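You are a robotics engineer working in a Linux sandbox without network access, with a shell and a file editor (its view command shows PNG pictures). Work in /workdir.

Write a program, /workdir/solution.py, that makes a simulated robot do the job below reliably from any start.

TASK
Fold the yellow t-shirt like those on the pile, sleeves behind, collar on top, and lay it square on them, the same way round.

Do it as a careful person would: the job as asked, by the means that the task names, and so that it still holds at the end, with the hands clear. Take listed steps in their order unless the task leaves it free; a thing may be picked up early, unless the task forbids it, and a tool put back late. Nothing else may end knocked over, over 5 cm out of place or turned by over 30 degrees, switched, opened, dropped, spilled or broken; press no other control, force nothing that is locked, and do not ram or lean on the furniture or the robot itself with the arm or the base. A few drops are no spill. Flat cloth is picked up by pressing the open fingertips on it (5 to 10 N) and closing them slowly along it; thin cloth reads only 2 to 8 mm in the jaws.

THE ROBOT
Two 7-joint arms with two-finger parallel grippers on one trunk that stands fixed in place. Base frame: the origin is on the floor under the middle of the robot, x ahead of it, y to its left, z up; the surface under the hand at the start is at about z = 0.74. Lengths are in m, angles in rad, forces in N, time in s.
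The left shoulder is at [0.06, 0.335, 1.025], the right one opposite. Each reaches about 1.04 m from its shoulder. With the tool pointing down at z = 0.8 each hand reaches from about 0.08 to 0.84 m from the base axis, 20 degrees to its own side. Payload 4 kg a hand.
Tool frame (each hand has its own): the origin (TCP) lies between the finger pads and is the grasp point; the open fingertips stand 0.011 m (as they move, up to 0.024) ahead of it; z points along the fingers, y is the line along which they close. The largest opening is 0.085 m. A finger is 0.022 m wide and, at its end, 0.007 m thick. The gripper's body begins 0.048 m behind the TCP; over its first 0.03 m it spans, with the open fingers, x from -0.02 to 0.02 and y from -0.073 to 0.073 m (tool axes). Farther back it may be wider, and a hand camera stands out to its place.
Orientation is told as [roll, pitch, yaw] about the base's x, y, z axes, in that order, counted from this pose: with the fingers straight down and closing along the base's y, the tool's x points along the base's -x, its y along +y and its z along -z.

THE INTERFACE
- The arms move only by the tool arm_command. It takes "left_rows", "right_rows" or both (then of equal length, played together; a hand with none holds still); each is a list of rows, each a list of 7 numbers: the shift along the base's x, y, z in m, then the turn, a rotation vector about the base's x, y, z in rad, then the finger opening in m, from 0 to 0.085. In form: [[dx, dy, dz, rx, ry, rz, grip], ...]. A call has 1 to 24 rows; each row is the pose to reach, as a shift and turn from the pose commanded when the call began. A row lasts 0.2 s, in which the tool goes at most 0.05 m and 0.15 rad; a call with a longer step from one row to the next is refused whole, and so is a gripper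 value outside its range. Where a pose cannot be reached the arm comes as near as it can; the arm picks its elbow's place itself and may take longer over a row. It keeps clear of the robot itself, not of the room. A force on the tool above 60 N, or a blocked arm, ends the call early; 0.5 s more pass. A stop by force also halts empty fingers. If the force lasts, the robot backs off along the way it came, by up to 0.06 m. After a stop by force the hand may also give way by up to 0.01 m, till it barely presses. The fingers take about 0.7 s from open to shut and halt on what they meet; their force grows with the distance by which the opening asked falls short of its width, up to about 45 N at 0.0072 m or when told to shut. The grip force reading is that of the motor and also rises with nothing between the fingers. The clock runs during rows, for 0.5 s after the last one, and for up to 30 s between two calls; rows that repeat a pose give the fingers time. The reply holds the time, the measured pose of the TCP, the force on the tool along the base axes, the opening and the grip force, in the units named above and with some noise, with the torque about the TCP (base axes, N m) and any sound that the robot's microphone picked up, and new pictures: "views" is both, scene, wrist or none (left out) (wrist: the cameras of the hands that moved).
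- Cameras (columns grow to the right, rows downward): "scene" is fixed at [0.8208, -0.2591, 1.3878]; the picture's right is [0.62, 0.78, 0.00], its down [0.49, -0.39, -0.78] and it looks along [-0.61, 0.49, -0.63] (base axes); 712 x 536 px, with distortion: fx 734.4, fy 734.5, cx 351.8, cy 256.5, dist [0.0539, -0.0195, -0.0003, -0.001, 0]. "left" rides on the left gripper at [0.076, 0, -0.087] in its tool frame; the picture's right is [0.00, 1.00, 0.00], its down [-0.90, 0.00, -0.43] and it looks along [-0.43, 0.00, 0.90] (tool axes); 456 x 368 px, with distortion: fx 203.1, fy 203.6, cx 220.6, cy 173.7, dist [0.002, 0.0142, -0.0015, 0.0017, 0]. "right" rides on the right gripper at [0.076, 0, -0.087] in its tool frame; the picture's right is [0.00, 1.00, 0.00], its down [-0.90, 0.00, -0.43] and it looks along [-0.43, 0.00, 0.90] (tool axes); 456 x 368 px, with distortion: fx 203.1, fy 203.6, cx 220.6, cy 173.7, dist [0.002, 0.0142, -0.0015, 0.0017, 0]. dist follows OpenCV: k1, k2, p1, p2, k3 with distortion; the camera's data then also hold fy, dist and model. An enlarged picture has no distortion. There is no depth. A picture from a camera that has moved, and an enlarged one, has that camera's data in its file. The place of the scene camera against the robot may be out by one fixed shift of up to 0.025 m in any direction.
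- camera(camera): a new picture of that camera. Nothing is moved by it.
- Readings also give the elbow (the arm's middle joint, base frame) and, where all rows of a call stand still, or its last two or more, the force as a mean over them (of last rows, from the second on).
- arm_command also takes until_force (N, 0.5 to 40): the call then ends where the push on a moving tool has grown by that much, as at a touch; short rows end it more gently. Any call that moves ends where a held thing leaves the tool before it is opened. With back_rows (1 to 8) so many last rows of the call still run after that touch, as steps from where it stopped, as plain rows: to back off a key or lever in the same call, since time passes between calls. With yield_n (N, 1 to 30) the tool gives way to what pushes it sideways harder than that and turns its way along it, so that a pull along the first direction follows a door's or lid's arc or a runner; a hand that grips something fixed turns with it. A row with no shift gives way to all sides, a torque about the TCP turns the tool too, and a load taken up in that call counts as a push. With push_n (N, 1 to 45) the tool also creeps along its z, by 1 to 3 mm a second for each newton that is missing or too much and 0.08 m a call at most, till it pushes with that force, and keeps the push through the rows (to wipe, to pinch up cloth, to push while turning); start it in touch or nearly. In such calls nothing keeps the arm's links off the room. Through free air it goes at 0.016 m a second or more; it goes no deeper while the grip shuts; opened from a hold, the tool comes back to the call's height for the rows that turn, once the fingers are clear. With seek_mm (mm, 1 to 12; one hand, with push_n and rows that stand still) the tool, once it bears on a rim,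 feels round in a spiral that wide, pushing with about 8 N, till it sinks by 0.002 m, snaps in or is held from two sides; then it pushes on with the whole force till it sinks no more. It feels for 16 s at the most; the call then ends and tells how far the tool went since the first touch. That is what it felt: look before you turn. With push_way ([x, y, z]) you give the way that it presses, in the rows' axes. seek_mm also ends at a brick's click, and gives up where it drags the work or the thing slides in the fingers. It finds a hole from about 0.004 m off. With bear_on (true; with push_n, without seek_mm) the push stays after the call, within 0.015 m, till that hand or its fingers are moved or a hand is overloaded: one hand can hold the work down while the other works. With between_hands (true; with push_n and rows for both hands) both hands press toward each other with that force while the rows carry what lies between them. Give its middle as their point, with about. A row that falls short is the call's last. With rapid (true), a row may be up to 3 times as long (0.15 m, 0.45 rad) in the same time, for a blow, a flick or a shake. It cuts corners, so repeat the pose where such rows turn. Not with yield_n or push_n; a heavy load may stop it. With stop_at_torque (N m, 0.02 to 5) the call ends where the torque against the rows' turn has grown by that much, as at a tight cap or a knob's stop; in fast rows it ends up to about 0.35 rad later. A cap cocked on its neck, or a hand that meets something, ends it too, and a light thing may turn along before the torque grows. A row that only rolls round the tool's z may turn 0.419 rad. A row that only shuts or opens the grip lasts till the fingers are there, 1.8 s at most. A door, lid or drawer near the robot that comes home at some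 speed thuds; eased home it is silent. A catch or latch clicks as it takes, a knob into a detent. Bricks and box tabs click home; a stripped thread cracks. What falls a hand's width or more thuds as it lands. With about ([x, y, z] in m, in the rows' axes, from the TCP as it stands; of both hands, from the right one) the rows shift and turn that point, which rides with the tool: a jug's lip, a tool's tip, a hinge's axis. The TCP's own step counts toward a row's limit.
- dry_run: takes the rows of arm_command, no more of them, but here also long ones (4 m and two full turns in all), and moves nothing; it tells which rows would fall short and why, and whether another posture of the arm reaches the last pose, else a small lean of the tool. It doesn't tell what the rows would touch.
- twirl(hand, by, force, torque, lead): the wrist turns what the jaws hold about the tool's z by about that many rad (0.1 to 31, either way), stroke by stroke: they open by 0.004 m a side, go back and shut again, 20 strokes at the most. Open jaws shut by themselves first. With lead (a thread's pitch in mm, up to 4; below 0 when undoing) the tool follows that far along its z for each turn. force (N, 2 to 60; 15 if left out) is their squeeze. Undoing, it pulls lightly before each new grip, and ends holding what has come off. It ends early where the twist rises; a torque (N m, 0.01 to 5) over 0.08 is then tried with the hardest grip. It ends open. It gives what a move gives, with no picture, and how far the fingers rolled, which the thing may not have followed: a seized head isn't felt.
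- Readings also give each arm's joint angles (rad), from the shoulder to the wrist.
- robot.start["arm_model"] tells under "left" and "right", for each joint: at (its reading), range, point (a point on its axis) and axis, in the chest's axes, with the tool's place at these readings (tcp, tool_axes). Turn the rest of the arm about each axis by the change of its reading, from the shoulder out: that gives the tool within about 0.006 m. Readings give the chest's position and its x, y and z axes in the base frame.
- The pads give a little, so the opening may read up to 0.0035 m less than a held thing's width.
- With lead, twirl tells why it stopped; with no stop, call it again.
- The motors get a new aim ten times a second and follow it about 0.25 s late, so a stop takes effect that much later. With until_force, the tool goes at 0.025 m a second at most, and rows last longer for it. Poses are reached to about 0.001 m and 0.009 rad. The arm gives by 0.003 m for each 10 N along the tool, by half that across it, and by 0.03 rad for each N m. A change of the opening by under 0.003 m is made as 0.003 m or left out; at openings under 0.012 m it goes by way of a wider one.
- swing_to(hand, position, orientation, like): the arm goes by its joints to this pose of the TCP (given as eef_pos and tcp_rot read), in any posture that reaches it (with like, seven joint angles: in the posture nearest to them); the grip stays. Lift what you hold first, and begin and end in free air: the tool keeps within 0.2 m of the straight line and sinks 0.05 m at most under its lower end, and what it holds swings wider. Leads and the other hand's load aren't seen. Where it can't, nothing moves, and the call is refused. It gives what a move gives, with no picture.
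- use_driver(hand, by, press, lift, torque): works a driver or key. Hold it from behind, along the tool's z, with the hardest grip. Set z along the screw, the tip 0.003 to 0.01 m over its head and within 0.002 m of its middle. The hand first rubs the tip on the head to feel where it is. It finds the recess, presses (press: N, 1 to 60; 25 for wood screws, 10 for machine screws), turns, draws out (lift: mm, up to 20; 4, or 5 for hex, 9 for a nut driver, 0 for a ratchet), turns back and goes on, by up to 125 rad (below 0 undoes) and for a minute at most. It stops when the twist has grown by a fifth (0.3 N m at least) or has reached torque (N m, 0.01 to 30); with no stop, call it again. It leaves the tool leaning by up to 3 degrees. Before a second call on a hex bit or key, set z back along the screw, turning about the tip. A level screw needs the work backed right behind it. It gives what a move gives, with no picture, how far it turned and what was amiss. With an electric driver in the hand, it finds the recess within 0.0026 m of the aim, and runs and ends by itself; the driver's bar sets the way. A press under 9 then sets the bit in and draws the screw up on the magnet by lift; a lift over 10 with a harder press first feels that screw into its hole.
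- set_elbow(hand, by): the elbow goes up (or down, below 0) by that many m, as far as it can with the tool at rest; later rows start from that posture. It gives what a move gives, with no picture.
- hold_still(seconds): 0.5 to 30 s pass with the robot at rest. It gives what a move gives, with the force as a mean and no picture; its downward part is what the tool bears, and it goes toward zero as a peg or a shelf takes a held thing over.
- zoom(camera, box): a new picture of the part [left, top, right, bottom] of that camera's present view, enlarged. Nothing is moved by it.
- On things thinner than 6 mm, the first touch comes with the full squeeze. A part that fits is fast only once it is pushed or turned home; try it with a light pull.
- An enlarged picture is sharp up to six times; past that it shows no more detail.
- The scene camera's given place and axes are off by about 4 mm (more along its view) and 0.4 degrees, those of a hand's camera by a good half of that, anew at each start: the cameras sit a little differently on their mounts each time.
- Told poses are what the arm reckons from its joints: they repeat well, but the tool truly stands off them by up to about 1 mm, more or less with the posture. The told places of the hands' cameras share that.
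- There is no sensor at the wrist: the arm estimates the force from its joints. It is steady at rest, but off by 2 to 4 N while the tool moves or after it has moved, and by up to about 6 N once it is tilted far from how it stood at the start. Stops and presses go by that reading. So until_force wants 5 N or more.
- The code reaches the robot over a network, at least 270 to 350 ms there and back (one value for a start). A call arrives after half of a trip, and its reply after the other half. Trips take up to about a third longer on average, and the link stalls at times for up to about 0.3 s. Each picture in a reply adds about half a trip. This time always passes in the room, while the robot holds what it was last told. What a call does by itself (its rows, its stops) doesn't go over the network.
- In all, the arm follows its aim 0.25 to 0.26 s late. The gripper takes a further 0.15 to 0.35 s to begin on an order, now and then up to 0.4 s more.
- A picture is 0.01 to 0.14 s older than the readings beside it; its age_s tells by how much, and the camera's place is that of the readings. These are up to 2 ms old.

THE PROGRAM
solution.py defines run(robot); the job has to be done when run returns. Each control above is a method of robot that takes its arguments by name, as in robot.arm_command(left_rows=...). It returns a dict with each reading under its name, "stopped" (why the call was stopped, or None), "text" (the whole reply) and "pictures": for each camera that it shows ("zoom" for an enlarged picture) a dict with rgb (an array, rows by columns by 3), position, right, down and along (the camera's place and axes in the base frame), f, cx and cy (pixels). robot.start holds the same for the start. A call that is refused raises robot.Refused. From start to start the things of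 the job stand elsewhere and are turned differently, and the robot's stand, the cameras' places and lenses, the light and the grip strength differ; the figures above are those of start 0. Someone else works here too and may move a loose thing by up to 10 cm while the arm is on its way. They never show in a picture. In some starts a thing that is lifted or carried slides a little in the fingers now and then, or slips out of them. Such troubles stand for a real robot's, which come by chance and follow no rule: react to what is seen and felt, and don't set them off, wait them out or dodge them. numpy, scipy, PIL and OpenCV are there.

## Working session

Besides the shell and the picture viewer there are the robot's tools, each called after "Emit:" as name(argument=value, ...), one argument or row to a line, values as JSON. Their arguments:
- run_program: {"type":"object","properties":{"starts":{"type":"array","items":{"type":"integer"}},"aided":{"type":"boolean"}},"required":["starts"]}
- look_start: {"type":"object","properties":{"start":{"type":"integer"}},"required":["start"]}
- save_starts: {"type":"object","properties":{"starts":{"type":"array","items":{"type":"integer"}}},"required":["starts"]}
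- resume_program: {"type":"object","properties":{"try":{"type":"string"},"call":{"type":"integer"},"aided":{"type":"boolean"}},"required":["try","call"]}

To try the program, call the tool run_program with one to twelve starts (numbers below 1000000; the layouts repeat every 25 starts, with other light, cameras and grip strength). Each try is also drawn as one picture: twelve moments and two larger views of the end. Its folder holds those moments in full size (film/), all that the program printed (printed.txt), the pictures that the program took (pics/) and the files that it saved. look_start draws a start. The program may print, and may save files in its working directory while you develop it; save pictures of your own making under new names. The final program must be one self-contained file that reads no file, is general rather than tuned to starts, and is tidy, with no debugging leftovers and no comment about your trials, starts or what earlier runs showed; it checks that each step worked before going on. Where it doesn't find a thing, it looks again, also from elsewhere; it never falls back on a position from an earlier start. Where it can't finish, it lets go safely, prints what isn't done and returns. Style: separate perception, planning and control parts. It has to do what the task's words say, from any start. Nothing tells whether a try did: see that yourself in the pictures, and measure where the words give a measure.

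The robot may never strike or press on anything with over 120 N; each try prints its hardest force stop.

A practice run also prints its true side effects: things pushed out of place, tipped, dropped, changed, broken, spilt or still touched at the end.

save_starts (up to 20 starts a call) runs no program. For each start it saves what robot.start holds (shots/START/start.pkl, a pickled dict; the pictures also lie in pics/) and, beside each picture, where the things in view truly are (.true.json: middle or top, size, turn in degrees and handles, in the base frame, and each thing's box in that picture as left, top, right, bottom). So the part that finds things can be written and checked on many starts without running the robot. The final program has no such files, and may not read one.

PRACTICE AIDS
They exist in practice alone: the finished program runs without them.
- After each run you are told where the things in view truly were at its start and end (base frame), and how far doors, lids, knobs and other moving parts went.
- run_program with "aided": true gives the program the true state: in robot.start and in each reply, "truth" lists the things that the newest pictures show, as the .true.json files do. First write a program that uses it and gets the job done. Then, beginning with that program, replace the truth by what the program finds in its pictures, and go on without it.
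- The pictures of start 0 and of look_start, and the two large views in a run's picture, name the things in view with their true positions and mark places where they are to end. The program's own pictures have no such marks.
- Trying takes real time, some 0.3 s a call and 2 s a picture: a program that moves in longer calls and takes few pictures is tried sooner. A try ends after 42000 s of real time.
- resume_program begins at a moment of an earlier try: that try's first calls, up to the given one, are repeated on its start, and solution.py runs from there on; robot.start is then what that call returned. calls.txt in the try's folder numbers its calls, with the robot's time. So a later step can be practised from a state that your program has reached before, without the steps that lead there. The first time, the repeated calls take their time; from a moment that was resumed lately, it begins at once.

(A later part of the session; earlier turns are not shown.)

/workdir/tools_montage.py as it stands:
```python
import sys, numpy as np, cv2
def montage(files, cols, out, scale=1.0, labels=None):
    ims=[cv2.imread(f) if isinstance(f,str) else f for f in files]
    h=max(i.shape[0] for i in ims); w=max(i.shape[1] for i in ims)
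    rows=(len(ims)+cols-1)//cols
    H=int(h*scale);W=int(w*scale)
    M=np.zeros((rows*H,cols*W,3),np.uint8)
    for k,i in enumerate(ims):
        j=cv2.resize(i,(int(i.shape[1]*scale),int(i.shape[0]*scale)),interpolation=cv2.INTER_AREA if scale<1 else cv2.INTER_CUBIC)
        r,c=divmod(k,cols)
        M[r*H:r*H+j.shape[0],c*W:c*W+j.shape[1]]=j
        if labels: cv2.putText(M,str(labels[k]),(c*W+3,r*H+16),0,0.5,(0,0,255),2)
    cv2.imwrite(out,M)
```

View /workdir/tmp/m_scene.png

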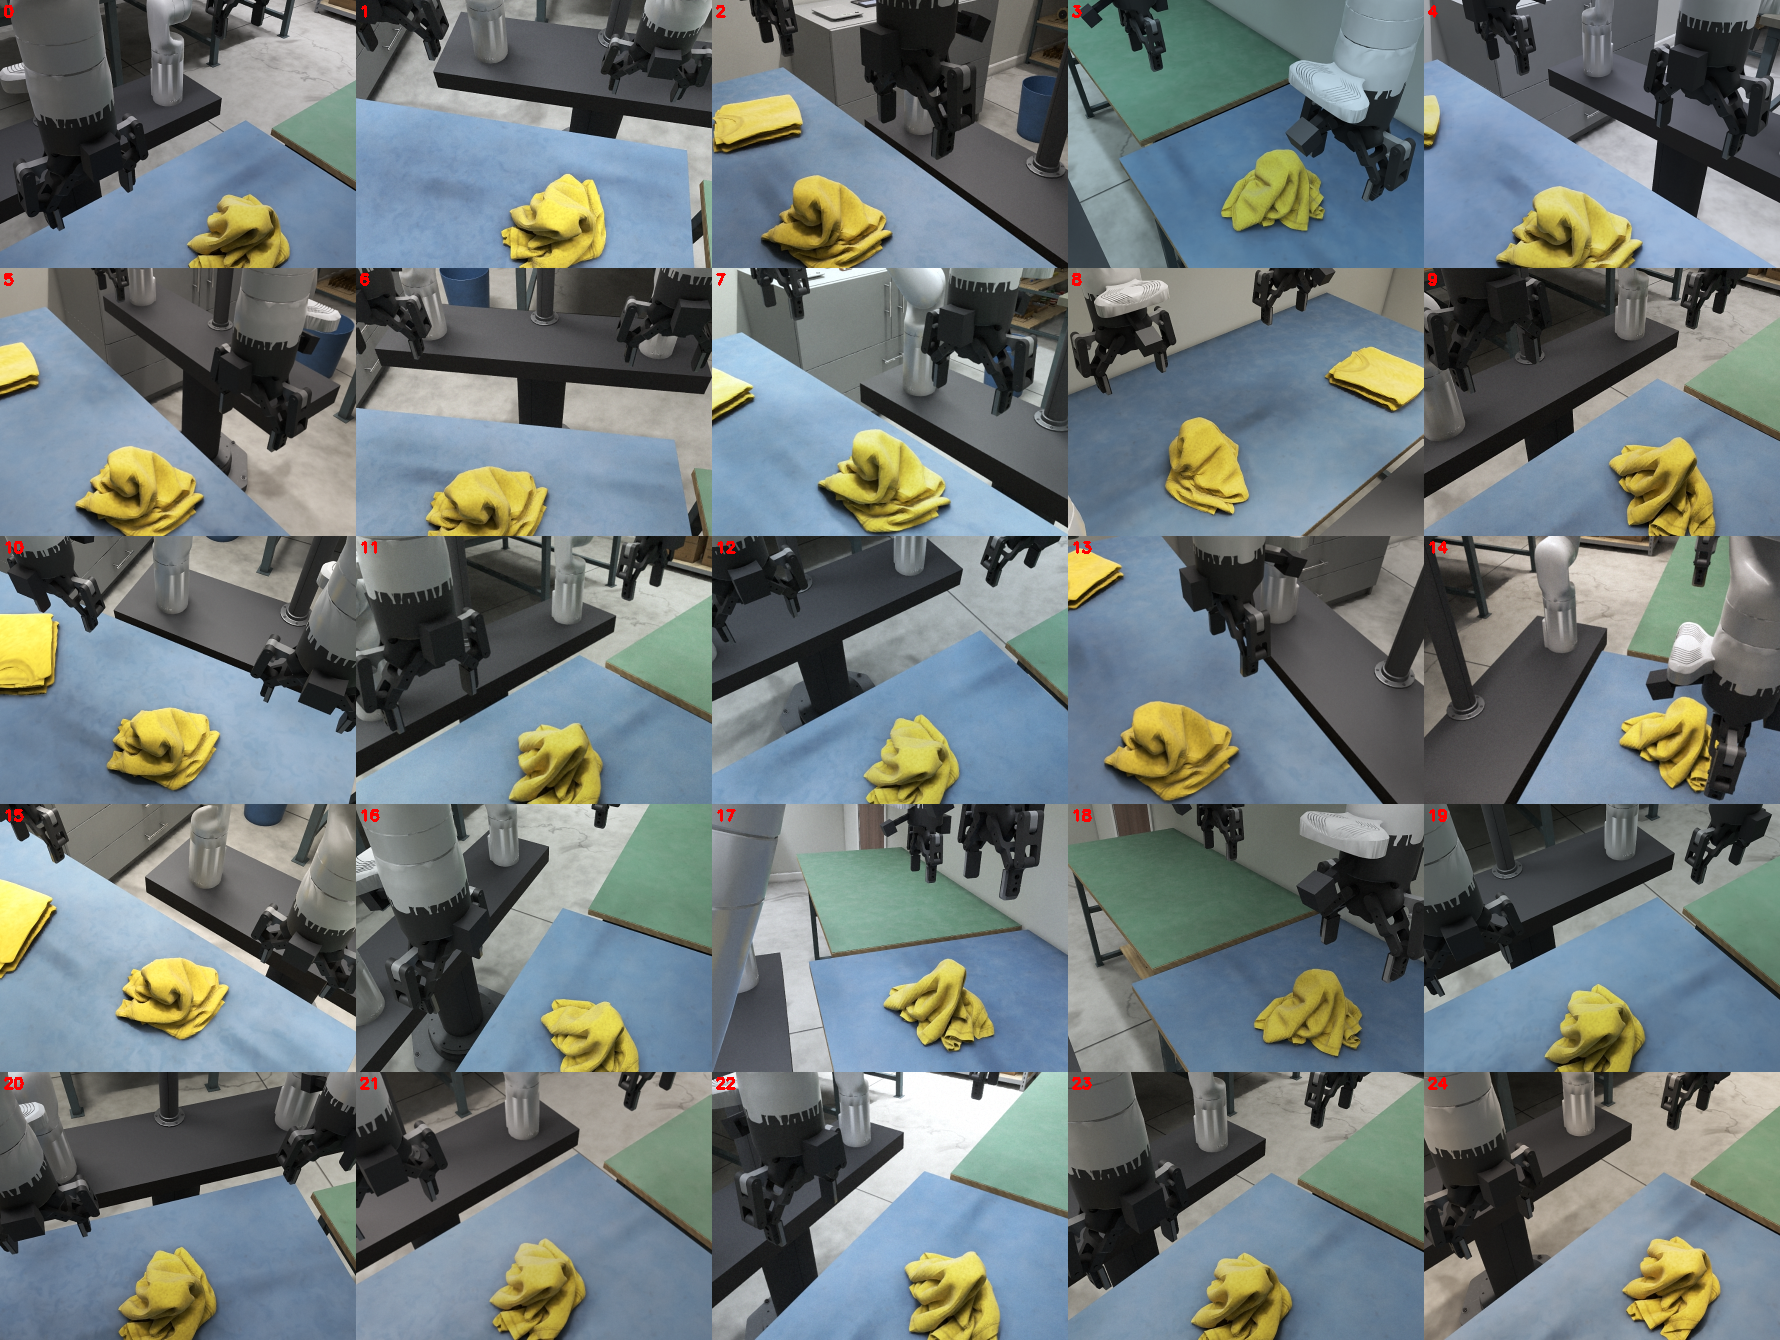

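View /workdir/tmp/m_left.png

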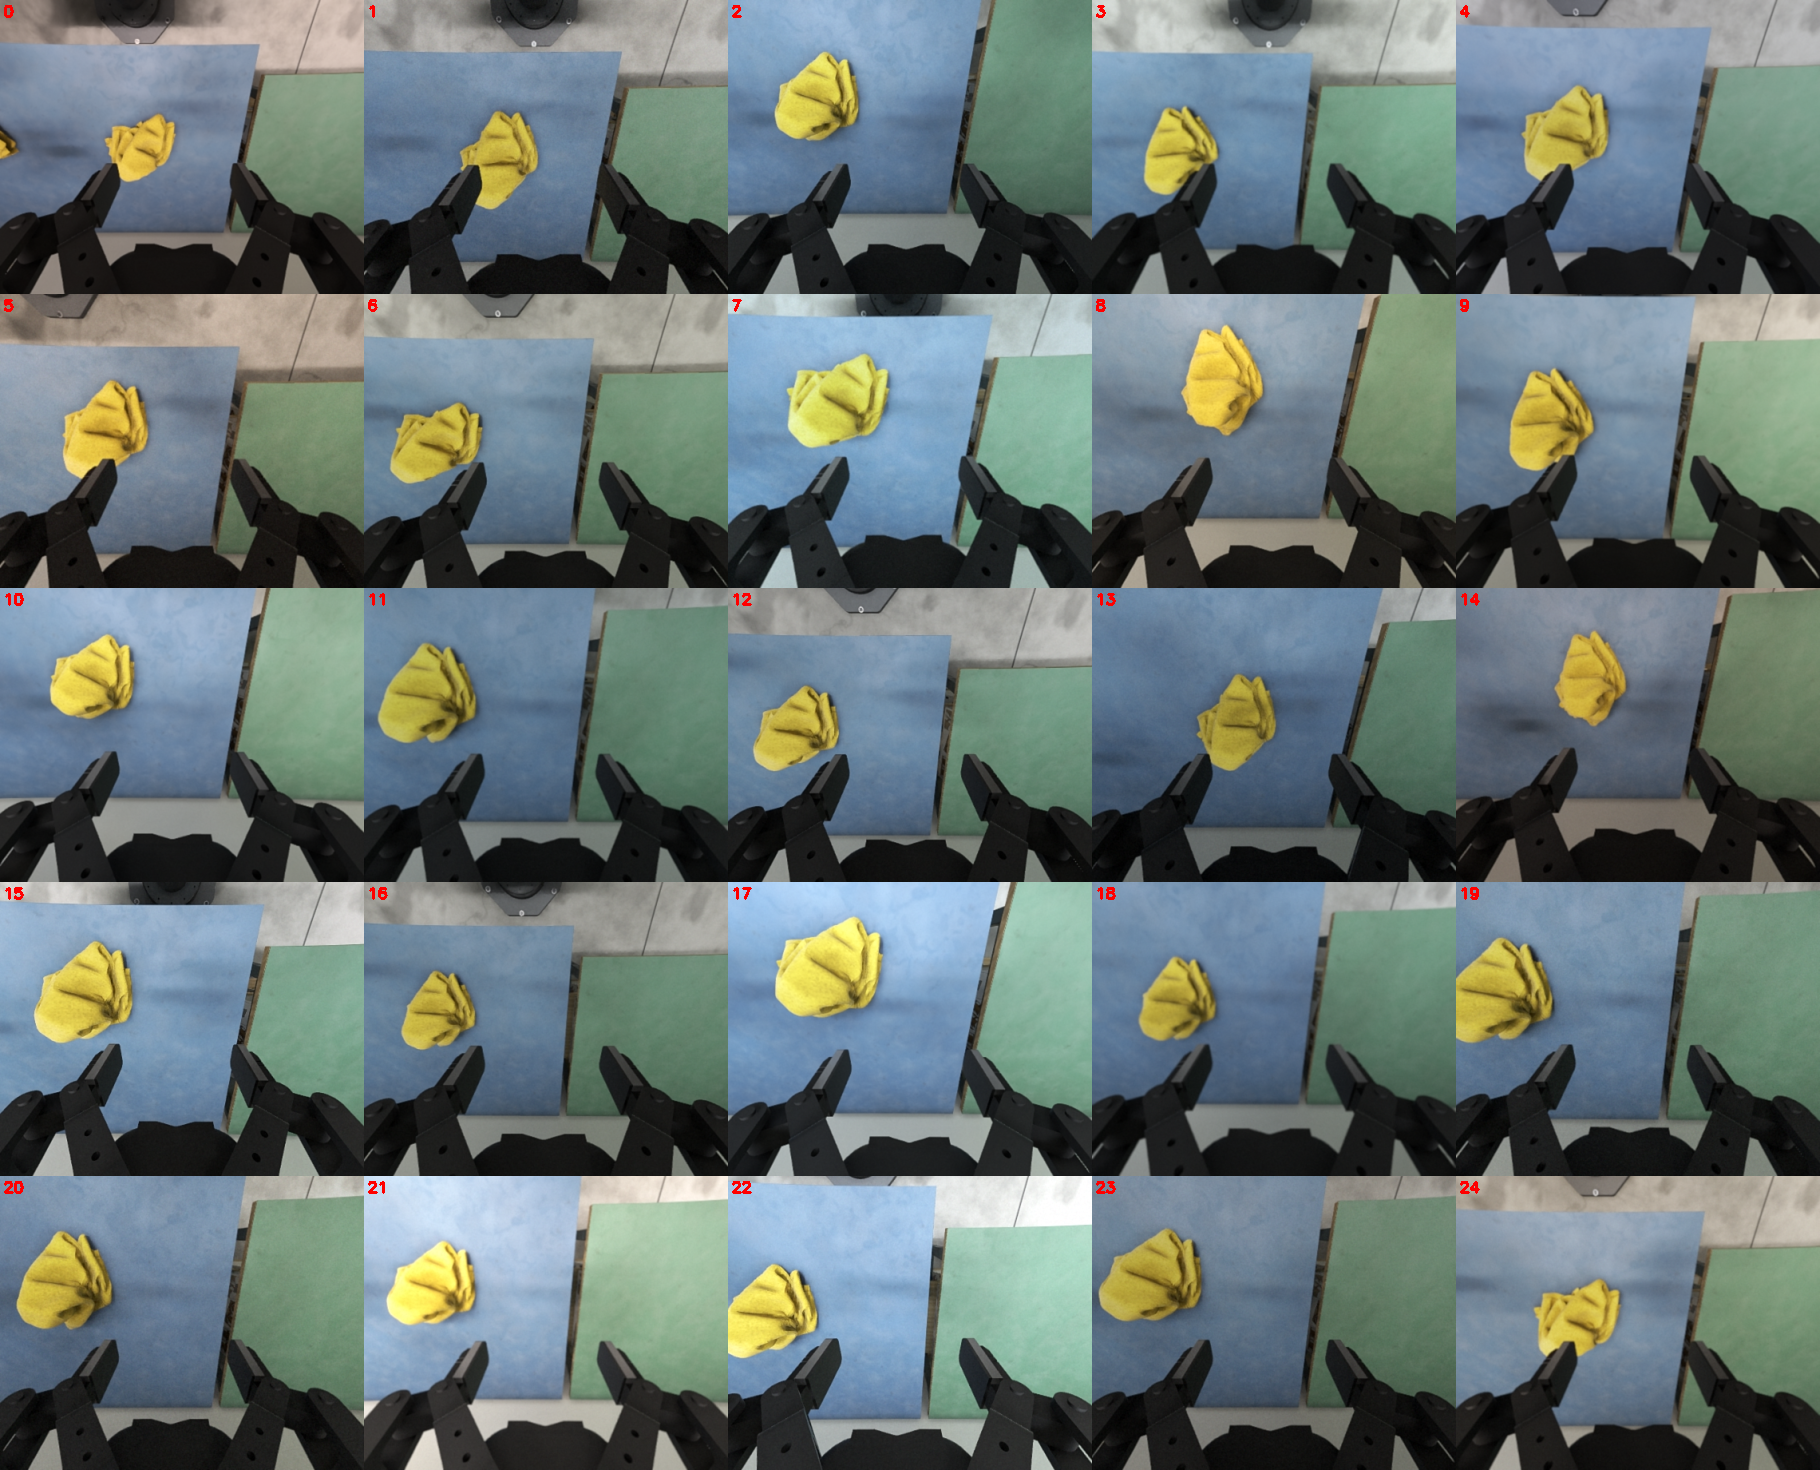

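```bash
cd /workdir; python3 -c "
import json,pickle,numpy as np
for i in range(25):
    t=[t for t in json.load(open(f'shots/{i}/pics/000_left.true.json'))['things'] if t['name']=='yellow t-shirt'][0]
    c=np.array(t['centre']); n=np.array(t['neck'])-c
    a=np.arctan2(n[1],n[0]); R=np.array([[np.cos(a),np.sin(a)],[-np.sin(a),np.cos(a)]])
    print(i,round(np.degrees(a)),np.round((np.array(t['own_corners'])-c)[:,:2]@R.T,3).tolist())
"
cat > solution.py <<'E'
import numpy as np, pickle, time
from scipy.spatial.transform import Rotation as Rot
def run(robot):
    s=robot.start
    print([k for k in s.keys()])
    print(s.get('truth'))
    print([m for m in dir(robot) if not m.startswith('_')])
    def go(l,r,views='none'):
        nonlocal s
        dl=np.array(l)-s['left_eef_pos']; dr=np.array(r)-s['right_eef_pos']
        n=int(np.ceil(max(np.linalg.norm(dl),np.linalg.norm(dr))/0.045))
        t=time.time()
        s=robot.arm_command(left_rows=[list(dl*(k+1)/n)+[0,0,0,0.085] for k in range(n)],right_rows=[list(dr*(k+1)/n)+[0,0,0,0.085] for k in range(n)],views=views)
        print(time.time()-t,s['text']); print(s.get('truth'))
    go([0.45,0.2,1.35],[0.45,-0.3,1.35],'both')
    go([0.45,0.3,1.2],[0.45,-0.40,1.0],'both')
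    t=time.time()
    z=robot.zoom(camera='right',box=[114,40,342,224]); print(time.time()-t,z['text'],{k:(v.shape if k=='rgb' else v) for k,v in z['pictures']['zoom'].items()})
    z=robot.zoom(camera='right',box=[0,0,456,368]); print(z['text'],{k:(v.shape if k=='rgb' else v) for k,v in z['pictures']['zoom'].items()})
    z=robot.zoom(camera='right',box=[180,120,260,180]); print(z['text'],{k:(v.shape if k=='rgb' else v) for k,v in z['pictures']['zoom'].items()})
E
```

```text
0 -49 [[-0.072, -0.034], [-0.013, 0.02], [0.064, -0.079], [-0.087, 0.035]]
1 -20 [[-0.072, -0.033], [-0.014, 0.021], [0.063, -0.078], [-0.087, 0.035]]
2 -34 [[-0.073, -0.034], [-0.014, 0.021], [0.063, -0.078], [-0.087, 0.035]]
3 -10 [[-0.073, -0.035], [-0.015, 0.019], [0.063, -0.079], [-0.088, 0.034]]
4 -38 [[-0.072, -0.034], [-0.015, 0.019], [0.063, -0.079], [-0.088, 0.033]]
5 -31 [[-0.072, -0.034], [-0.014, 0.02], [0.063, -0.079], [-0.087, 0.034]]
6 -52 [[-0.073, -0.034], [-0.014, 0.02], [0.063, -0.079], [-0.087, 0.035]]
7 -53 [[-0.072, -0.034], [-0.014, 0.019], [0.063, -0.079], [-0.088, 0.035]]
8 -5 [[-0.071, -0.035], [-0.014, 0.019], [0.064, -0.078], [-0.087, 0.033]]
9 -8 [[-0.072, -0.035], [-0.015, 0.019], [0.064, -0.078], [-0.088, 0.034]]
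10 -44 [[-0.071, -0.035], [-0.014, 0.019], [0.063, -0.079], [-0.087, 0.033]]
11 -23 [[-0.073, -0.033], [-0.014, 0.02], [0.063, -0.079], [-0.088, 0.034]]
12 -37 [[-0.073, -0.035], [-0.014, 0.019], [0.063, -0.079], [-0.088, 0.034]]
13 -22 [[-0.073, -0.034], [-0.014, 0.02], [0.063, -0.078], [-0.088, 0.034]]
14 -5 [[-0.072, -0.033], [-0.014, 0.02], [0.063, -0.079], [-0.087, 0.036]]
15 -35 [[-0.072, -0.033], [-0.014, 0.02], [0.063, -0.079], [-0.087, 0.035]]
16 -22 [[-0.073, -0.034], [-0.015, 0.02], [0.063, -0.079], [-0.088, 0.034]]
17 -50 [[-0.072, -0.035], [-0.014, 0.019], [0.064, -0.079], [-0.088, 0.033]]
18 -23 [[-0.073, -0.033], [-0.014, 0.02], [0.063, -0.079], [-0.088, 0.034]]
19 -28 [[-0.073, -0.034], [-0.014, 0.02], [0.062, -0.079], [-0.088, 0.035]]
20 -21 [[-0.073, -0.033], [-0.014, 0.02], [0.062, -0.079], [-0.087, 0.035]]
21 -39 [[-0.073, -0.034], [-0.014, 0.019], [0.063, -0.079], [-0.088, 0.034]]
22 -32 [[-0.072, -0.035], [-0.014, 0.019], [0.063, -0.079], [-0.088, 0.034]]
23 -42 [[-0.071, -0.034], [-0.014, 0.02], [0.063, -0.079], [-0.087, 0.034]]
24 -51 [[-0.072, -0.035], [-0.014, 0.019], [0.064, -0.079], [-0.087, 0.033]]
```

Emit:
run_program(
  starts=[0],
  aided=true,
)

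```text
start 0: the program ran to its end; ended at 8 s after 5 calls; force stops 0; side effects: none; picture: runs/003_start0/film.png
truly, at the start (base frame, m): yellow t-shirt middle [0.563, 0.125, 0.775], its own corners (two of the hem, then the upper outer ends) [[0.49, 0.157, 0.742], [0.569, 0.148, 0.742], [0.546, 0.025, 0.741], [0.532, 0.213, 0.743]], the middle of its top edge [0.633, 0.045, 0.742], 18% lying open; folded yellow t-shirt middle [0.506, -0.404, 0.771], turned -67.0 degrees; folded yellow t-shirt middle [0.514, -0.395, 0.75], turned -69.0 degrees
truly, at the end (base frame, m): yellow t-shirt middle [0.563, 0.125, 0.775], its own corners (two of the hem, then the upper outer ends) [[0.49, 0.157, 0.742], [0.569, 0.148, 0.742], [0.546, 0.025, 0.741], [0.532, 0.213, 0.743]], the middle of its top edge [0.633, 0.045, 0.742], 18% lying open; folded yellow t-shirt middle [0.506, -0.404, 0.771], turned -67.0 degrees; folded yellow t-shirt middle [0.514, -0.395, 0.75], turned -69.0 degrees
13, 0.743]], 'lies_open': 0.18, 'neck': [0.633, 0.045, 0.742]}]
9.192793369293213 clock: 5.8
left_eef_pos: [0.4499, 0.3007, 1.2003]
left_tcp_rot: [-0.007, -0.008, 0.002]
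left_wrist_force: [0.5, -3.0, -0.1]
left_wrist_torque: [0.5, -0.02, 0.15]
left_opening: 0.0852
left_gripper_force: 0.0
left_joint angles: [0.028, 0.199, -0.052, 1.14, 0.003, 1.794, 3.061]
left_elbow: [0.1429, 0.3331, 1.437]
right_eef_pos: [0.4505, -0.3999, 0.9987]
right_tcp_rot: [0.003, 0.0, 0.004]
right_wrist_force: [0.5, 1.0, -0.3]
right_wrist_torque: [-0.17, 0.11, -0.03]
right_opening: 0.0852
right_gripper_force: 0.1
right_joint angles: [-0.757, 0.354, -0.777, 1.696, 0.26, 1.199, 3.06]
right_elbow: [0.1579, -0.4331, 1.421]
left joints allow a turn about the tool's z of: [0.0, -6.283]
right joints allow a turn about the tool's z of: [6.283, -0.873]
chest position: [0.0, 0.0001, 1.0246]
chest axes: [[1.0, 0.0, 0.0], [0.0, 1.0, 0.0], [0.0, 0.0, 1.0]]
[{'name': 'yellow t-shirt', 'centre': [0.563, 0.125, 0.775], 'corners': [[0.463, 0.193, 0.744], [0.537, 0.014, 0.751], [0.649, 0.035, 0.741], [0.606, 0.207, 0.747]], 'top_z': 0.871, 'own_corners': [[0.49, 0.157, 0.742], [0.569, 0.148, 0.742], [0.546, 0.025, 0.741], [0.532, 0.213, 0.743]], 'lies_open': 0.18, 'neck': [0.633, 0.045, 0.742]}, {'name': 'folded yellow t-shirt', 'centre': [0.506, -0.404, 0.771], 'size': [0.215, 0.244, 0.021], 'yaw': -67.0, 'tilt': 0, 'foot_top_z': [0.761, 0.781]}, {'name': 'folded yellow t-shirt', 'centre': [0.514, -0.395, 0.75], 'size': [0.215, 0.244, 0.021], 'yaw': -69.0, 'tilt': 0, 'foot_top_z': [0.738, 0.762]}]
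3.183182716369629 2.00 times; it has an f, cx and cy of its own {'position': array([ 0.374 , -0.4003,  1.087 ]), 'right': array([-0.0031,  1.    ,  0.0029]), 'down': array([0.902 , 0.0015, 0.4318]), 'along': array([ 0.4318,  0.004 , -0.902 ]), 'f': 407.2, 'cx': 214.0, 'cy': 268.5, 'age_s': 0.102, 'rgb': (373, 456, 3)}
1.02 times; it has an f, cx and cy of its own {'position': array([ 0.374 , -0.4003,  1.087 ]), 'right': array([-0.003,  1.   ,  0.003]), 'down': array([0.902 , 0.0015, 0.4318]), 'along': array([ 0.4318,  0.0041, -0.902 ]), 'f': 207.8, 'cx': 222.2, 'cy': 175.5, 'age_s': 0.111, 'rgb': (373, 456, 3)}
5.70 times; it has an f, cx and cy of its own {'position': array([ 0.374 , -0.4003,  1.087 ]), 'right': array([-0.003,  1.   ,  0.003]), 'down': array([0.902 , 0.0014, 0.4317]), 'along': array([ 0.4317,  0.0041, -0.902 ]), 'f': 1157.7, 'cx': 231.8, 'cy': 320.6, 'age_s': 0.109, 'rgb': (373, 456, 3)}
```

```bash
cd /workdir; ls -R runs/003_start0; cat runs/003_start0/calls.txt; head -c 3000 runs/003_start0/printed.txt
```

```text
runs/003_start0:
calls.txt
film
film.png
pics
printed.txt
solution.py

runs/003_start0/film:
00_0s.png
01_0s.png
02_3s.png
03_3s.png
04_3s.png
05_3s.png
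06_6s.png
07_6s.png
08_6s.png
09_6s.png
10_8s.png
11_8s.png

runs/003_start0/pics:
000_left.json
000_left.png
000_right.json
000_right.png
000_scene.json
000_scene.png
001_left.json
001_left.png
001_right.json
001_right.png
001_scene.json
001_scene.png
002_left.json
002_left.png
002_right.json
002_right.png
002_scene.json
002_scene.png
003_zoom.json
003_zoom.png
004_zoom.json
004_zoom.png
005_zoom.json
005_zoom.png
1 3.0 s arm_command
2 5.8 s arm_command
3 6.8 s zoom
4 7.3 s zoom
5 7.9 s zoom
['stopped', 'text', 'clock', 'left_eef_pos', 'left_tcp_rot', 'left_wrist_force', 'left_wrist_torque', 'left_opening', 'left_gripper_force', 'left_joint angles', 'left_elbow', 'right_eef_pos', 'right_tcp_rot', 'right_wrist_force', 'right_wrist_torque', 'right_opening', 'right_gripper_force', 'right_joint angles', 'right_elbow', 'chest position', 'chest axes', 'truth', 'pictures', 'arm_model']
[{'name': 'yellow t-shirt', 'centre': [0.563, 0.125, 0.775], 'corners': [[0.463, 0.193, 0.744], [0.537, 0.014, 0.751], [0.649, 0.035, 0.741], [0.606, 0.207, 0.747]], 'top_z': 0.871, 'own_corners': [[0.49, 0.157, 0.742], [0.569, 0.148, 0.742], [0.546, 0.025, 0.741], [0.532, 0.213, 0.743]], 'lies_open': 0.18, 'neck': [0.633, 0.045, 0.742]}, {'name': 'folded yellow t-shirt', 'centre': [0.506, -0.404, 0.771], 'size': [0.215, 0.244, 0.021], 'yaw': -67.0, 'tilt': 0, 'foot_top_z': [0.761, 0.781]}, {'name': 'folded yellow t-shirt', 'centre': [0.514, -0.395, 0.75], 'size': [0.215, 0.244, 0.021], 'yaw': -69.0, 'tilt': 0, 'foot_top_z': [0.738, 0.762]}]
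['Refused', 'start']
9.331103324890137 clock: 3.0
left_eef_pos: [0.4313, 0.2114, 1.27]
left_tcp_rot: [-0.005, -0.009, 0.002]
left_wrist_force: [-0.7, -0.8, 0.8]
left_wrist_torque: [0.24, -0.02, -0.13]
left_opening: 0.0852
left_gripper_force: 0.0
left_joint angles: [0.239, 0.267, -0.11, 0.813, 0.03, 2.053, 2.81]
left_elbow: [0.1689, 0.309, 1.431]
left hand out of reach, approached as far as the arm can: row 7 (row 7: joint 6 at its end (1 is at the shoulder); short by 0.028 m and 0.017 rad)
right_eef_pos: [0.4719, -0.2527, 1.2566]
right_tcp_rot: [0.002, -0.002, 0.002]
right_wrist_force: [2.4, 1.1, -1.5]
right_wrist_torque: [-0.13, 0.44, -0.22]
right_opening: 0.0852
right_gripper_force: 0.0
right_joint angles: [-0.03, 0.365, -0.426, 0.745, 0.166, 2.053, 2.848]
right_elbow: [0.207, -0.3401, 1.4192]
right hand out of reach, approached as far as the arm can: row 7 (row 7: joint 6 at its end (1 is at the shoulder); short by 0.027 m and 0.0 rad)
left joints allow a turn about the tool's z of: [0.175, -5.934]
right joints allow a turn about the tool's z of: [6.109, -0.175]
chest position: [0.0, 0.0001, 1.0246]
chest axes: [[1.0, 0.0, 0.0], [0.0, 1.0, 0.0], [0.0, 0.0, 1.0]]
[{'name': 'yellow t-shirt', 'centre': [0.563, 0.125, 0.775], 'corners': [[0.463, 0.193, 0.744], [0.537, 0.014, 0.751], [0.649, 0.035, 0.741], [0.606, 0.207, 0.747]], 'top_z': 0.871, 'own_corners': [[0.49, 0.157, 0.742], [0.569, 0.148, 0.742], [0.546, 0.025, 0.741], [0.532, 0.213, 0.743]], 'lies_open': 0.18, 'neck': [0.633, 0.045, 0.742]}]
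9.192793369293213 clock: 5.8
left_eef_pos: [0.4499, 0.3007, 1.2003]
left_tcp_rot: [-0.007, -0.008, 0.002]
left_wrist_force: [0.5, -3.0, -0.1]
left_wrist_torque: [0.5, -0.02, 0.15]
left_opening: 0.0852
left_gripper_force: 0.0
left_joint angles: [0.028, 0.199, -0.052, 1.14, 0.003, 1.794, 3.061]
left_elbow: [0.1429, 0.3331, 1.437]
right_eef_pos: [0.4505, -0.3999, 0.9987]
right_tcp_rot: [0.003, 0.0, 0.004]
right_wrist_force: [0.5,
```

View /workdir/runs/003_start0/film.png

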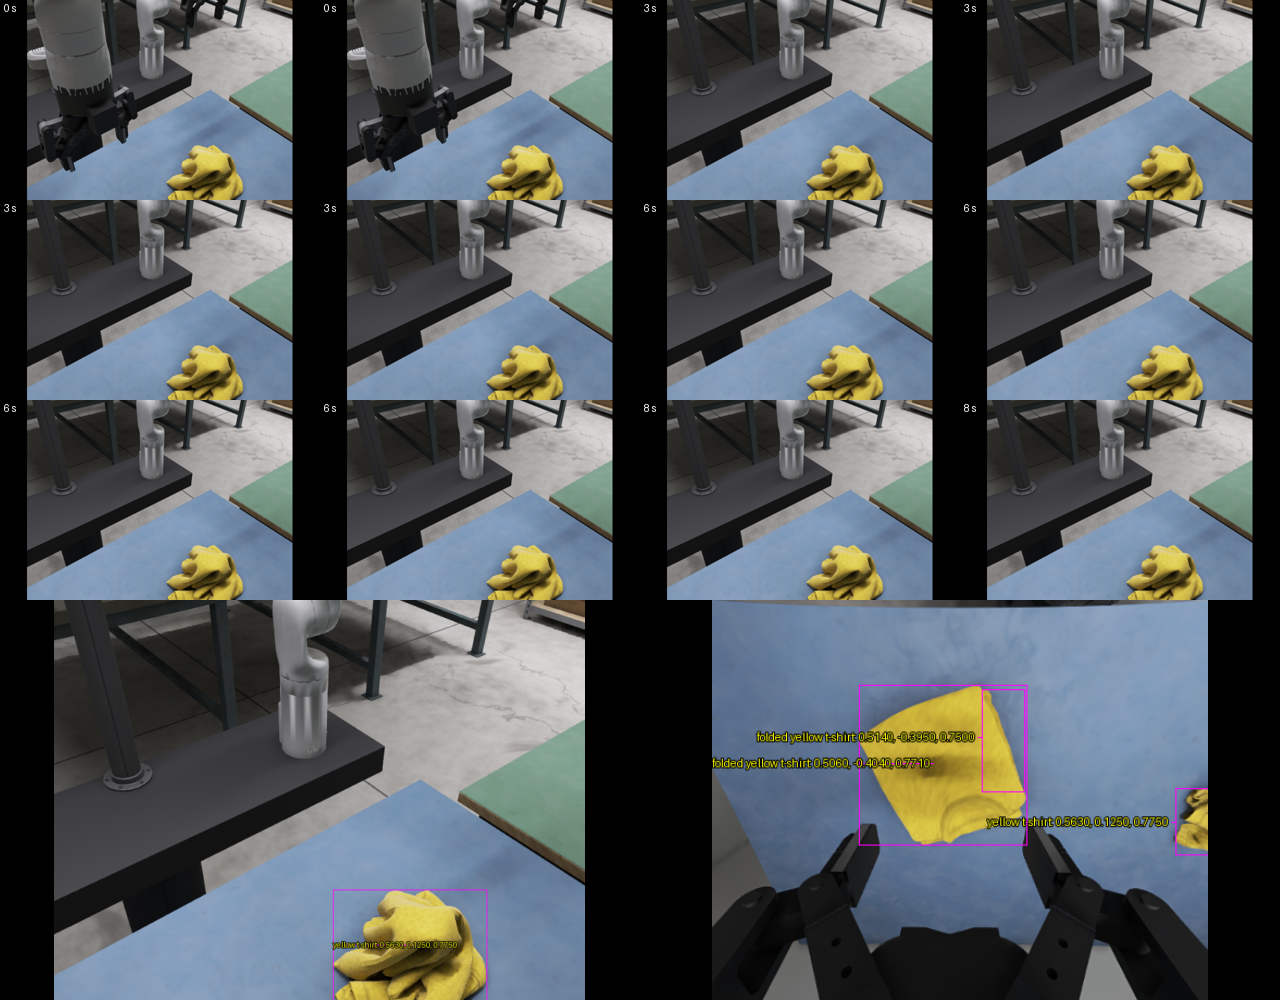

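```bash
cd /workdir; python3 -c "
from tools_montage import *
d='runs/003_start0/pics/'
montage([d+x+'.png' for x in ['001_left','001_right','002_right','003_zoom','004_zoom','005_zoom']],3,'tmp/a.png',1.4)"
```

```text
(no output)
```

View /workdir/tmp/a.png

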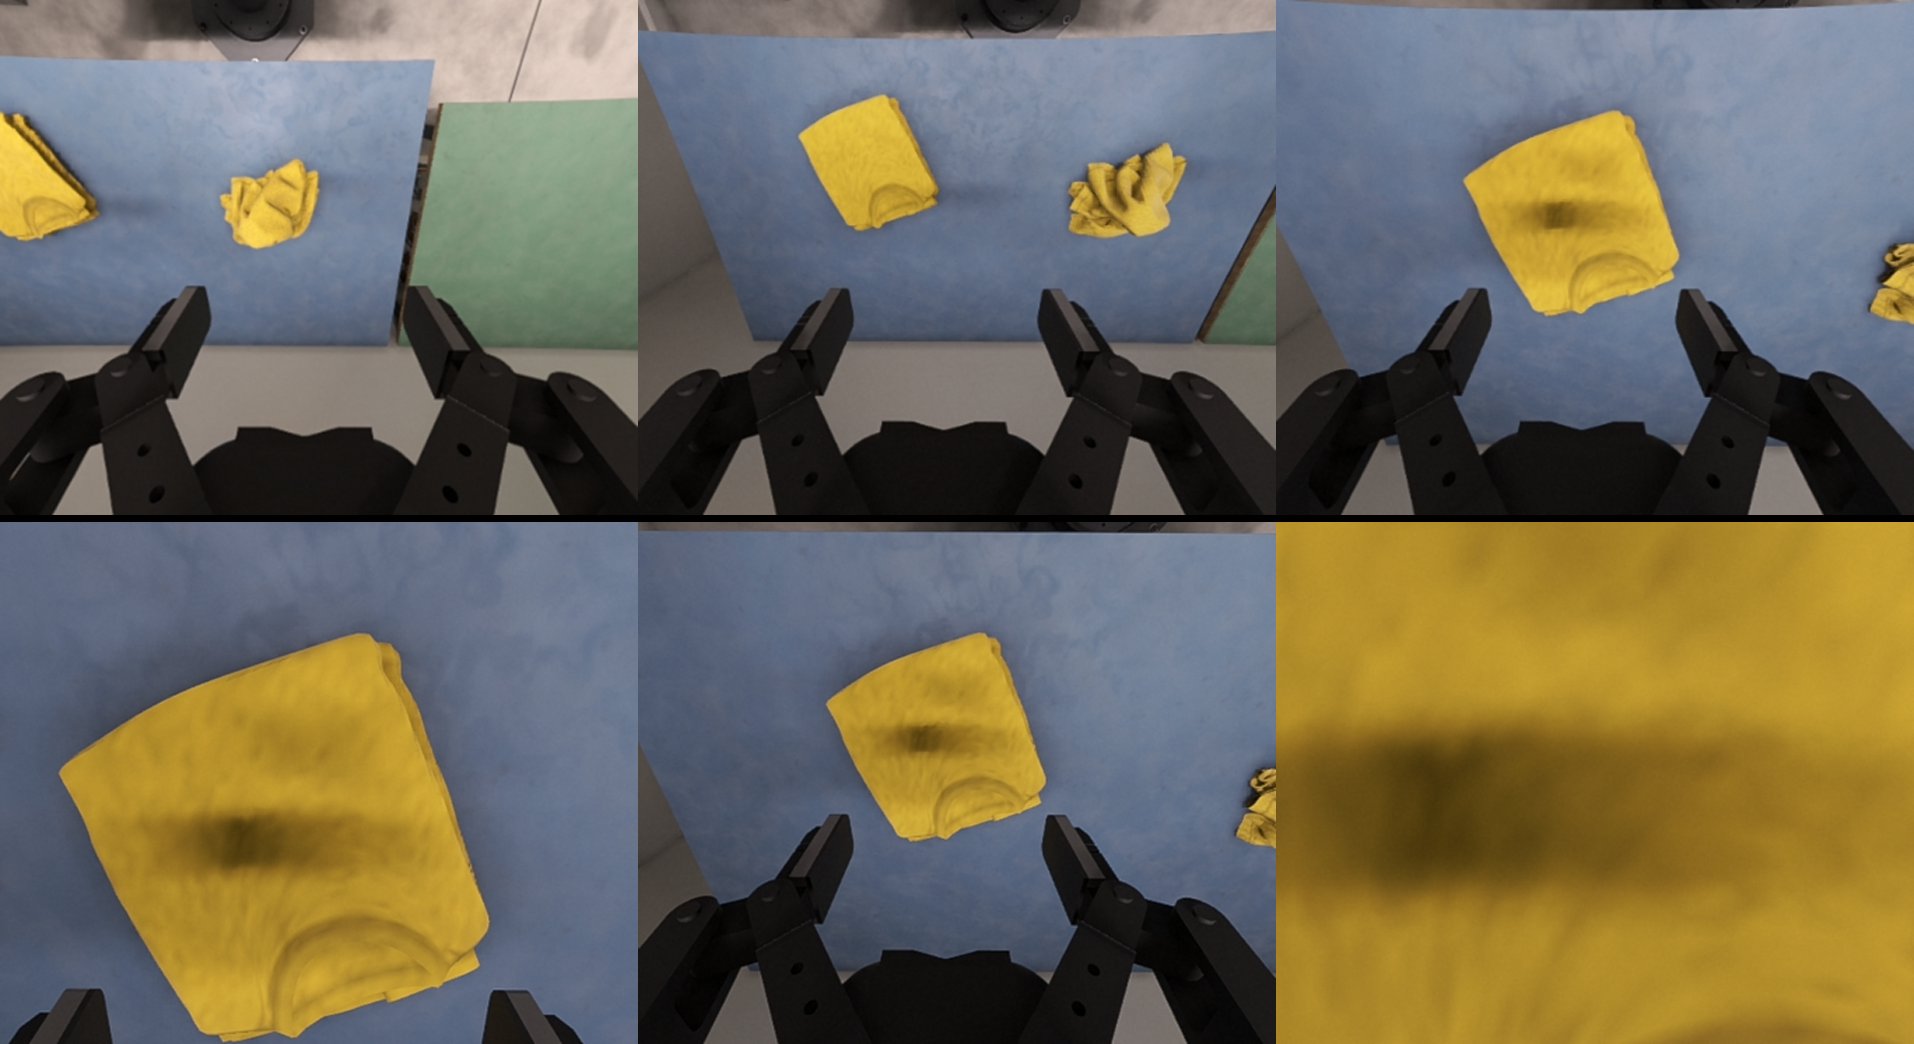

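```bash
cd /workdir; mkdir -p dev; cat > dev/base.py <<'E'
import time, pickle
import numpy as np, cv2
from scipy.spatial.transform import Rotation as Rot, Slerp
DOWN=np.diag([-1.,1,-1])
HANDS=('left','right')
def rpy(r=0,p=0,y=0):
    return Rot.from_euler('xyz',[r,p,y],degrees=True).as_matrix()@DOWN
def frame(z,x):
    z=np.array(z,float);z/=np.linalg.norm(z);x=np.array(x,float);x-=z*(x@z);x/=np.linalg.norm(x)
    return np.stack([x,np.cross(z,x),z],1)
class Arms:
    def __init__(s,robot):
        s.robot=robot; s.st=robot.start; s.t0=time.time()
        s.grip={h:(0.085 if s.st[h+'_opening']>0.08 else 0.0 if s.st[h+'_gripper_force']>10 or s.st[h+'_opening']<0.012 else s.st[h+'_opening']) for h in HANDS}
    def pos(s,h): return np.array(s.st[h+'_eef_pos'])
    def rot(s,h): return Rot.from_euler('xyz',s.st[h+'_tcp_rot']).as_matrix()@DOWN
    def log(s,tag=''):
        st=s.st
        print(f"[{time.time()-s.t0:.0f}s real, {st['clock']}s] {tag} stopped={st['stopped']}")
        for h in HANDS:
            print('   ',h,st[h+'_eef_pos'],np.round(np.degrees(st[h+'_tcp_rot'])).tolist(),'F',st[h+'_wrist_force'],'open',st[h+'_opening'],st[h+'_gripper_force'],'q',np.round(st[h+'_joint angles'],2).tolist())
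        for l in st['text'].split('\n'):
            if not l.split(':')[0] in st and 'joints allow' not in l: print('    !',l)
    def truth(s):
        for t in s.st.get('truth') or []:
            if t['name']=='yellow t-shirt': return t
    def play(s,tracks,views='none',**o):
        n=len(next(iter(tracks.values())))
        for i in range(0,n,24):
            a={}
            for h,tr in tracks.items():
                p0,R0=s.pos(h),s.rot(h)
                a[h+'_rows']=[[*map(float,p-p0),*map(float,Rot.from_matrix(R@R0.T).as_rotvec()),float(g)] for p,R,g in tr[i:i+24]]
                s.grip[h]=tr[min(n,i+24)-1][2]
            s.st=s.robot.arm_command(**a,views=views if i+24>=n else 'none',**o)
            if s.st['stopped']: break
        return s.st
    def path(s,ways,step=0.04,turn=0.13,hold=0):
        cur={h:(s.pos(h),s.rot(h),s.grip[h]) for w in ways for h in w if h in HANDS}
        tr={h:[] for h in cur}
        for w in ways:
            tg={}
            for h in cur:
                t=list(w.get(h,()))+[None]*3
                tg[h]=tuple(cur[h][k] if t[k] is None else (np.array(t[k],float) if k<2 else t[k]) for k in range(3))
            rv={h:Rot.from_matrix(tg[h][1]@cur[h][1].T).as_rotvec() for h in cur}
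            n=max(w.get('n',1),*[int(np.ceil(max(np.linalg.norm(tg[h][0]-cur[h][0])/w.get('step',step),np.linalg.norm(rv[h])/turn))) for h in cur])
            for k in range(1,n+1):
                for h in cur:
                    f=k/n
                    tr[h].append((cur[h][0]+f*(tg[h][0]-cur[h][0]),Rot.from_rotvec(rv[h]*f).as_matrix()@cur[h][1],cur[h][2]+f*(tg[h][2]-cur[h][2])))
            cur=tg
        for h in cur: tr[h]+= [tr[h][-1]]*hold
        return tr
    def go(s,*ways,step=0.04,turn=0.13,hold=0,tag='',**o):
        s.play(s.path(ways,step,turn,hold),**o); s.log(tag); return s.st
    def look(s,cam,box=None):
        r=s.robot.zoom(camera=cam,box=box) if box else s.robot.camera(camera=cam)
        if r.get('truth'): print('   truth',[ {k:t[k] for k in ('own_corners','neck','lies_open','top_z') if k in t} for t in r['truth'] if t['name']=='yellow t-shirt'])
        return r['pictures']['zoom' if box else cam]
E
cat > dev/e1.py <<'E'
def run(robot):
    A=Arms(robot)
    t=A.truth(); c=np.array(t['centre'])
    A.go({'left':([c[0],c[1],0.95],rpy()),'right':([0.4,-0.35,1.1],rpy())},tag='above')
    A.go({'left':([c[0],c[1],0.82],)},tag='down')
    A.go({'left':(None,None,0.0),'n':5},hold=3,tag='shut')
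    A.go({'left':([0.5,0.1,1.26],)},tag='lift')
    A.go({'right':([0.5,-0.25,1.05],rpy(70,0,0))},tag='view')
    A.look('right');A.look('scene');A.look('left')
    A.st=robot.hold_still(seconds=2);A.log('hold')
    A.look('right')
E
cat dev/base.py dev/e1.py > solution.py
```

```text
(no output)
```

Emit:
run_program(
  starts=[0],
  aided=true,
)

```text
start 0: the program ran to its end; ended at 29 s after 10 calls; force stops 0; side effects: work tee is still touched; picture: runs/004_start0/film.png
truly, at the start (base frame, m): yellow t-shirt middle [0.563, 0.125, 0.775], its own corners (two of the hem, then the upper outer ends) [[0.49, 0.157, 0.742], [0.569, 0.148, 0.742], [0.546, 0.025, 0.741], [0.532, 0.213, 0.743]], the middle of its top edge [0.633, 0.045, 0.742], 18% lying open; folded yellow t-shirt middle [0.506, -0.404, 0.771], turned -67.0 degrees; folded yellow t-shirt middle [0.514, -0.395, 0.75], turned -69.0 degrees
truly, at the end (base frame, m): yellow t-shirt middle [0.504, 0.107, 1.114], its own corners (two of the hem, then the upper outer ends) [[0.437, 0.105, 1.03], [0.498, 0.131, 1.09], [0.542, 0.066, 1.004], [0.448, 0.161, 0.958]], the middle of its top edge [0.627, 0.063, 1.049], 13% lying open; folded yellow t-shirt middle [0.506, -0.404, 0.771], turned -67.0 degrees; folded yellow t-shirt middle [0.514, -0.395, 0.75], turned -69.0 degrees
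eft [0.5631, 0.1247, 0.9493] [0.0, 0.0, 0.0] F [-0.4, -1.0, 1.7] open 0.0852 0.1 q [0.24, 0.65, -0.27, 1.28, 0.17, 1.24, 2.63]
    right [0.3998, -0.3506, 1.0996] [0.0, -0.0, 0.0] F [2.7, 2.0, -0.5] open 0.0852 0.1 q [-0.94, 0.15, -1.0, 1.6, 0.13, 1.46, 3.07]
[17s real, 4.1s] down stopped=None
    left [0.5635, 0.125, 0.8212] [0.0, 0.0, 0.0] F [1.3, 0.4, 1.4] open 0.0852 0.0 q [0.25, 0.8, -0.23, 1.45, 0.21, 0.92, 2.6]
    right [0.4, -0.3505, 1.0995] [0.0, 0.0, 0.0] F [2.7, 2.2, -0.7] open 0.0852 0.2 q [-0.93, 0.15, -1.0, 1.59, 0.13, 1.46, 3.06]
[314s real, 17.5s] shut stopped=None
    left [0.5625, 0.1253, 0.8206] [0.0, -0.0, 0.0] F [1.6, 0.4, 1.6] open 0.0083 41.9 q [0.25, 0.8, -0.23, 1.45, 0.21, 0.92, 2.6]
    right [0.4, -0.3505, 1.0995] [0.0, 0.0, 0.0] F [2.6, 2.3, -0.7] open 0.0852 0.0 q [-0.93, 0.15, -1.0, 1.59, 0.13, 1.46, 3.06]
[438s real, 21.1s] lift stopped=None
    left [0.5044, 0.1028, 1.2252] [-0.0, -1.0, 0.0] F [1.6, -0.5, -1.1] open 0.008 41.8 q [0.46, 0.55, -0.03, 0.52, 0.02, 2.05, 2.66]
    right [0.4, -0.3505, 1.0995] [0.0, 0.0, 0.0] F [2.6, 1.6, -0.4] open 0.0852 0.0 q [-0.93, 0.15, -1.0, 1.59, 0.13, 1.46, 3.06]
[535s real, 24.1s] view stopped=None
    left [0.5042, 0.103, 1.225] [-0.0, -1.0, 0.0] F [1.3, -0.8, -0.3] open 0.008 41.9 q [0.46, 0.55, -0.03, 0.53, 0.02, 2.05, 2.66]
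    right [0.4998, -0.2501, 1.0504] [70.0, 0.0, 0.0] F [0.7, -0.9, -0.5] open 0.0852 0.0 q [-1.11, 1.21, -1.49, 1.62, -0.01, 1.1, 3.06]
   truth [{'own_corners': [[0.437, 0.105, 1.03], [0.498, 0.132, 1.09], [0.542, 0.067, 1.004], [0.448, 0.161, 0.958]], 'neck': [0.627, 0.063, 1.049], 'lies_open': 0.13, 'top_z': 1.257}]
   truth [{'own_corners': [[0.437, 0.105, 1.03], [0.498, 0.132, 1.09], [0.542, 0.067, 1.004], [0.448, 0.161, 0.958]], 'neck': [0.627, 0.063, 1.049], 'lies_open': 0.13, 'top_z': 1.257}]
   truth [{'own_corners': [[0.437, 0.105, 1.03], [0.498, 0.132, 1.09], [0.542, 0.066, 1.004], [0.448, 0.161, 0.958]], 'neck': [0.627, 0.063, 1.049], 'lies_open': 0.13, 'top_z': 1.257}]
[673s real, 28.6s] hold stopped=None
    left [0.5043, 0.1029, 1.2249] [-0.0, -1.0, 0.0] F [1.3, -1.0, -0.2] open 0.008 42.0 q [0.46, 0.55, -0.03, 0.53, 0.02, 2.05, 2.66]
    right [0.4999, -0.25, 1.0503] [70.0, 0.0, 0.0] F [0.8, -0.9, -0.5] open 0.0852 0.1 q [-1.11, 1.21, -1.49, 1.62, -0.01, 1.1, 3.06]
   truth [{'own_corners': [[0.437, 0.105, 1.03], [0.498, 0.131, 1.09], [0.542, 0.066, 1.004], [0.448, 0.161, 0.958]], 'neck': [0.627, 0.063, 1.049], 'lies_open': 0.13, 'top_z': 1.257}]
```

```bash
cd /workdir; ls runs/004_start0/pics; cat > m.py <<'E'
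import sys,glob,os
from tools_montage import *
# m.py run [first last] [cols scale]
r=glob.glob(f'runs/{sys.argv[1]}*')[0]
fs=sorted(glob.glob(r+'/pics/*.png'))
a=int(sys.argv[2]) if len(sys.argv)>2 else 1; b=int(sys.argv[3]) if len(sys.argv)>3 else 999
fs=[f for f in fs if a<=int(os.path.basename(f)[:3])<=b]
ims=[cv2.imread(f) for f in fs]
ims=[cv2.resize(i,(456,343),interpolation=cv2.INTER_AREA) if i.shape[1]>500 else i for i in ims]
montage(ims,int(sys.argv[4]) if len(sys.argv)>4 else min(4,len(ims)),'tmp/a.png',float(sys.argv[5]) if len(sys.argv)>5 else 1.0,[os.path.basename(f)[:-4] for f in fs])
E
python3 m.py 004 1 99 2 1.5
```

```text
000_left.json
000_left.png
000_right.json
000_right.png
000_scene.json
000_scene.png
008_right.json
008_right.png
009_scene.json
009_scene.png
010_left.json
010_left.png
012_right.json
012_right.png
```

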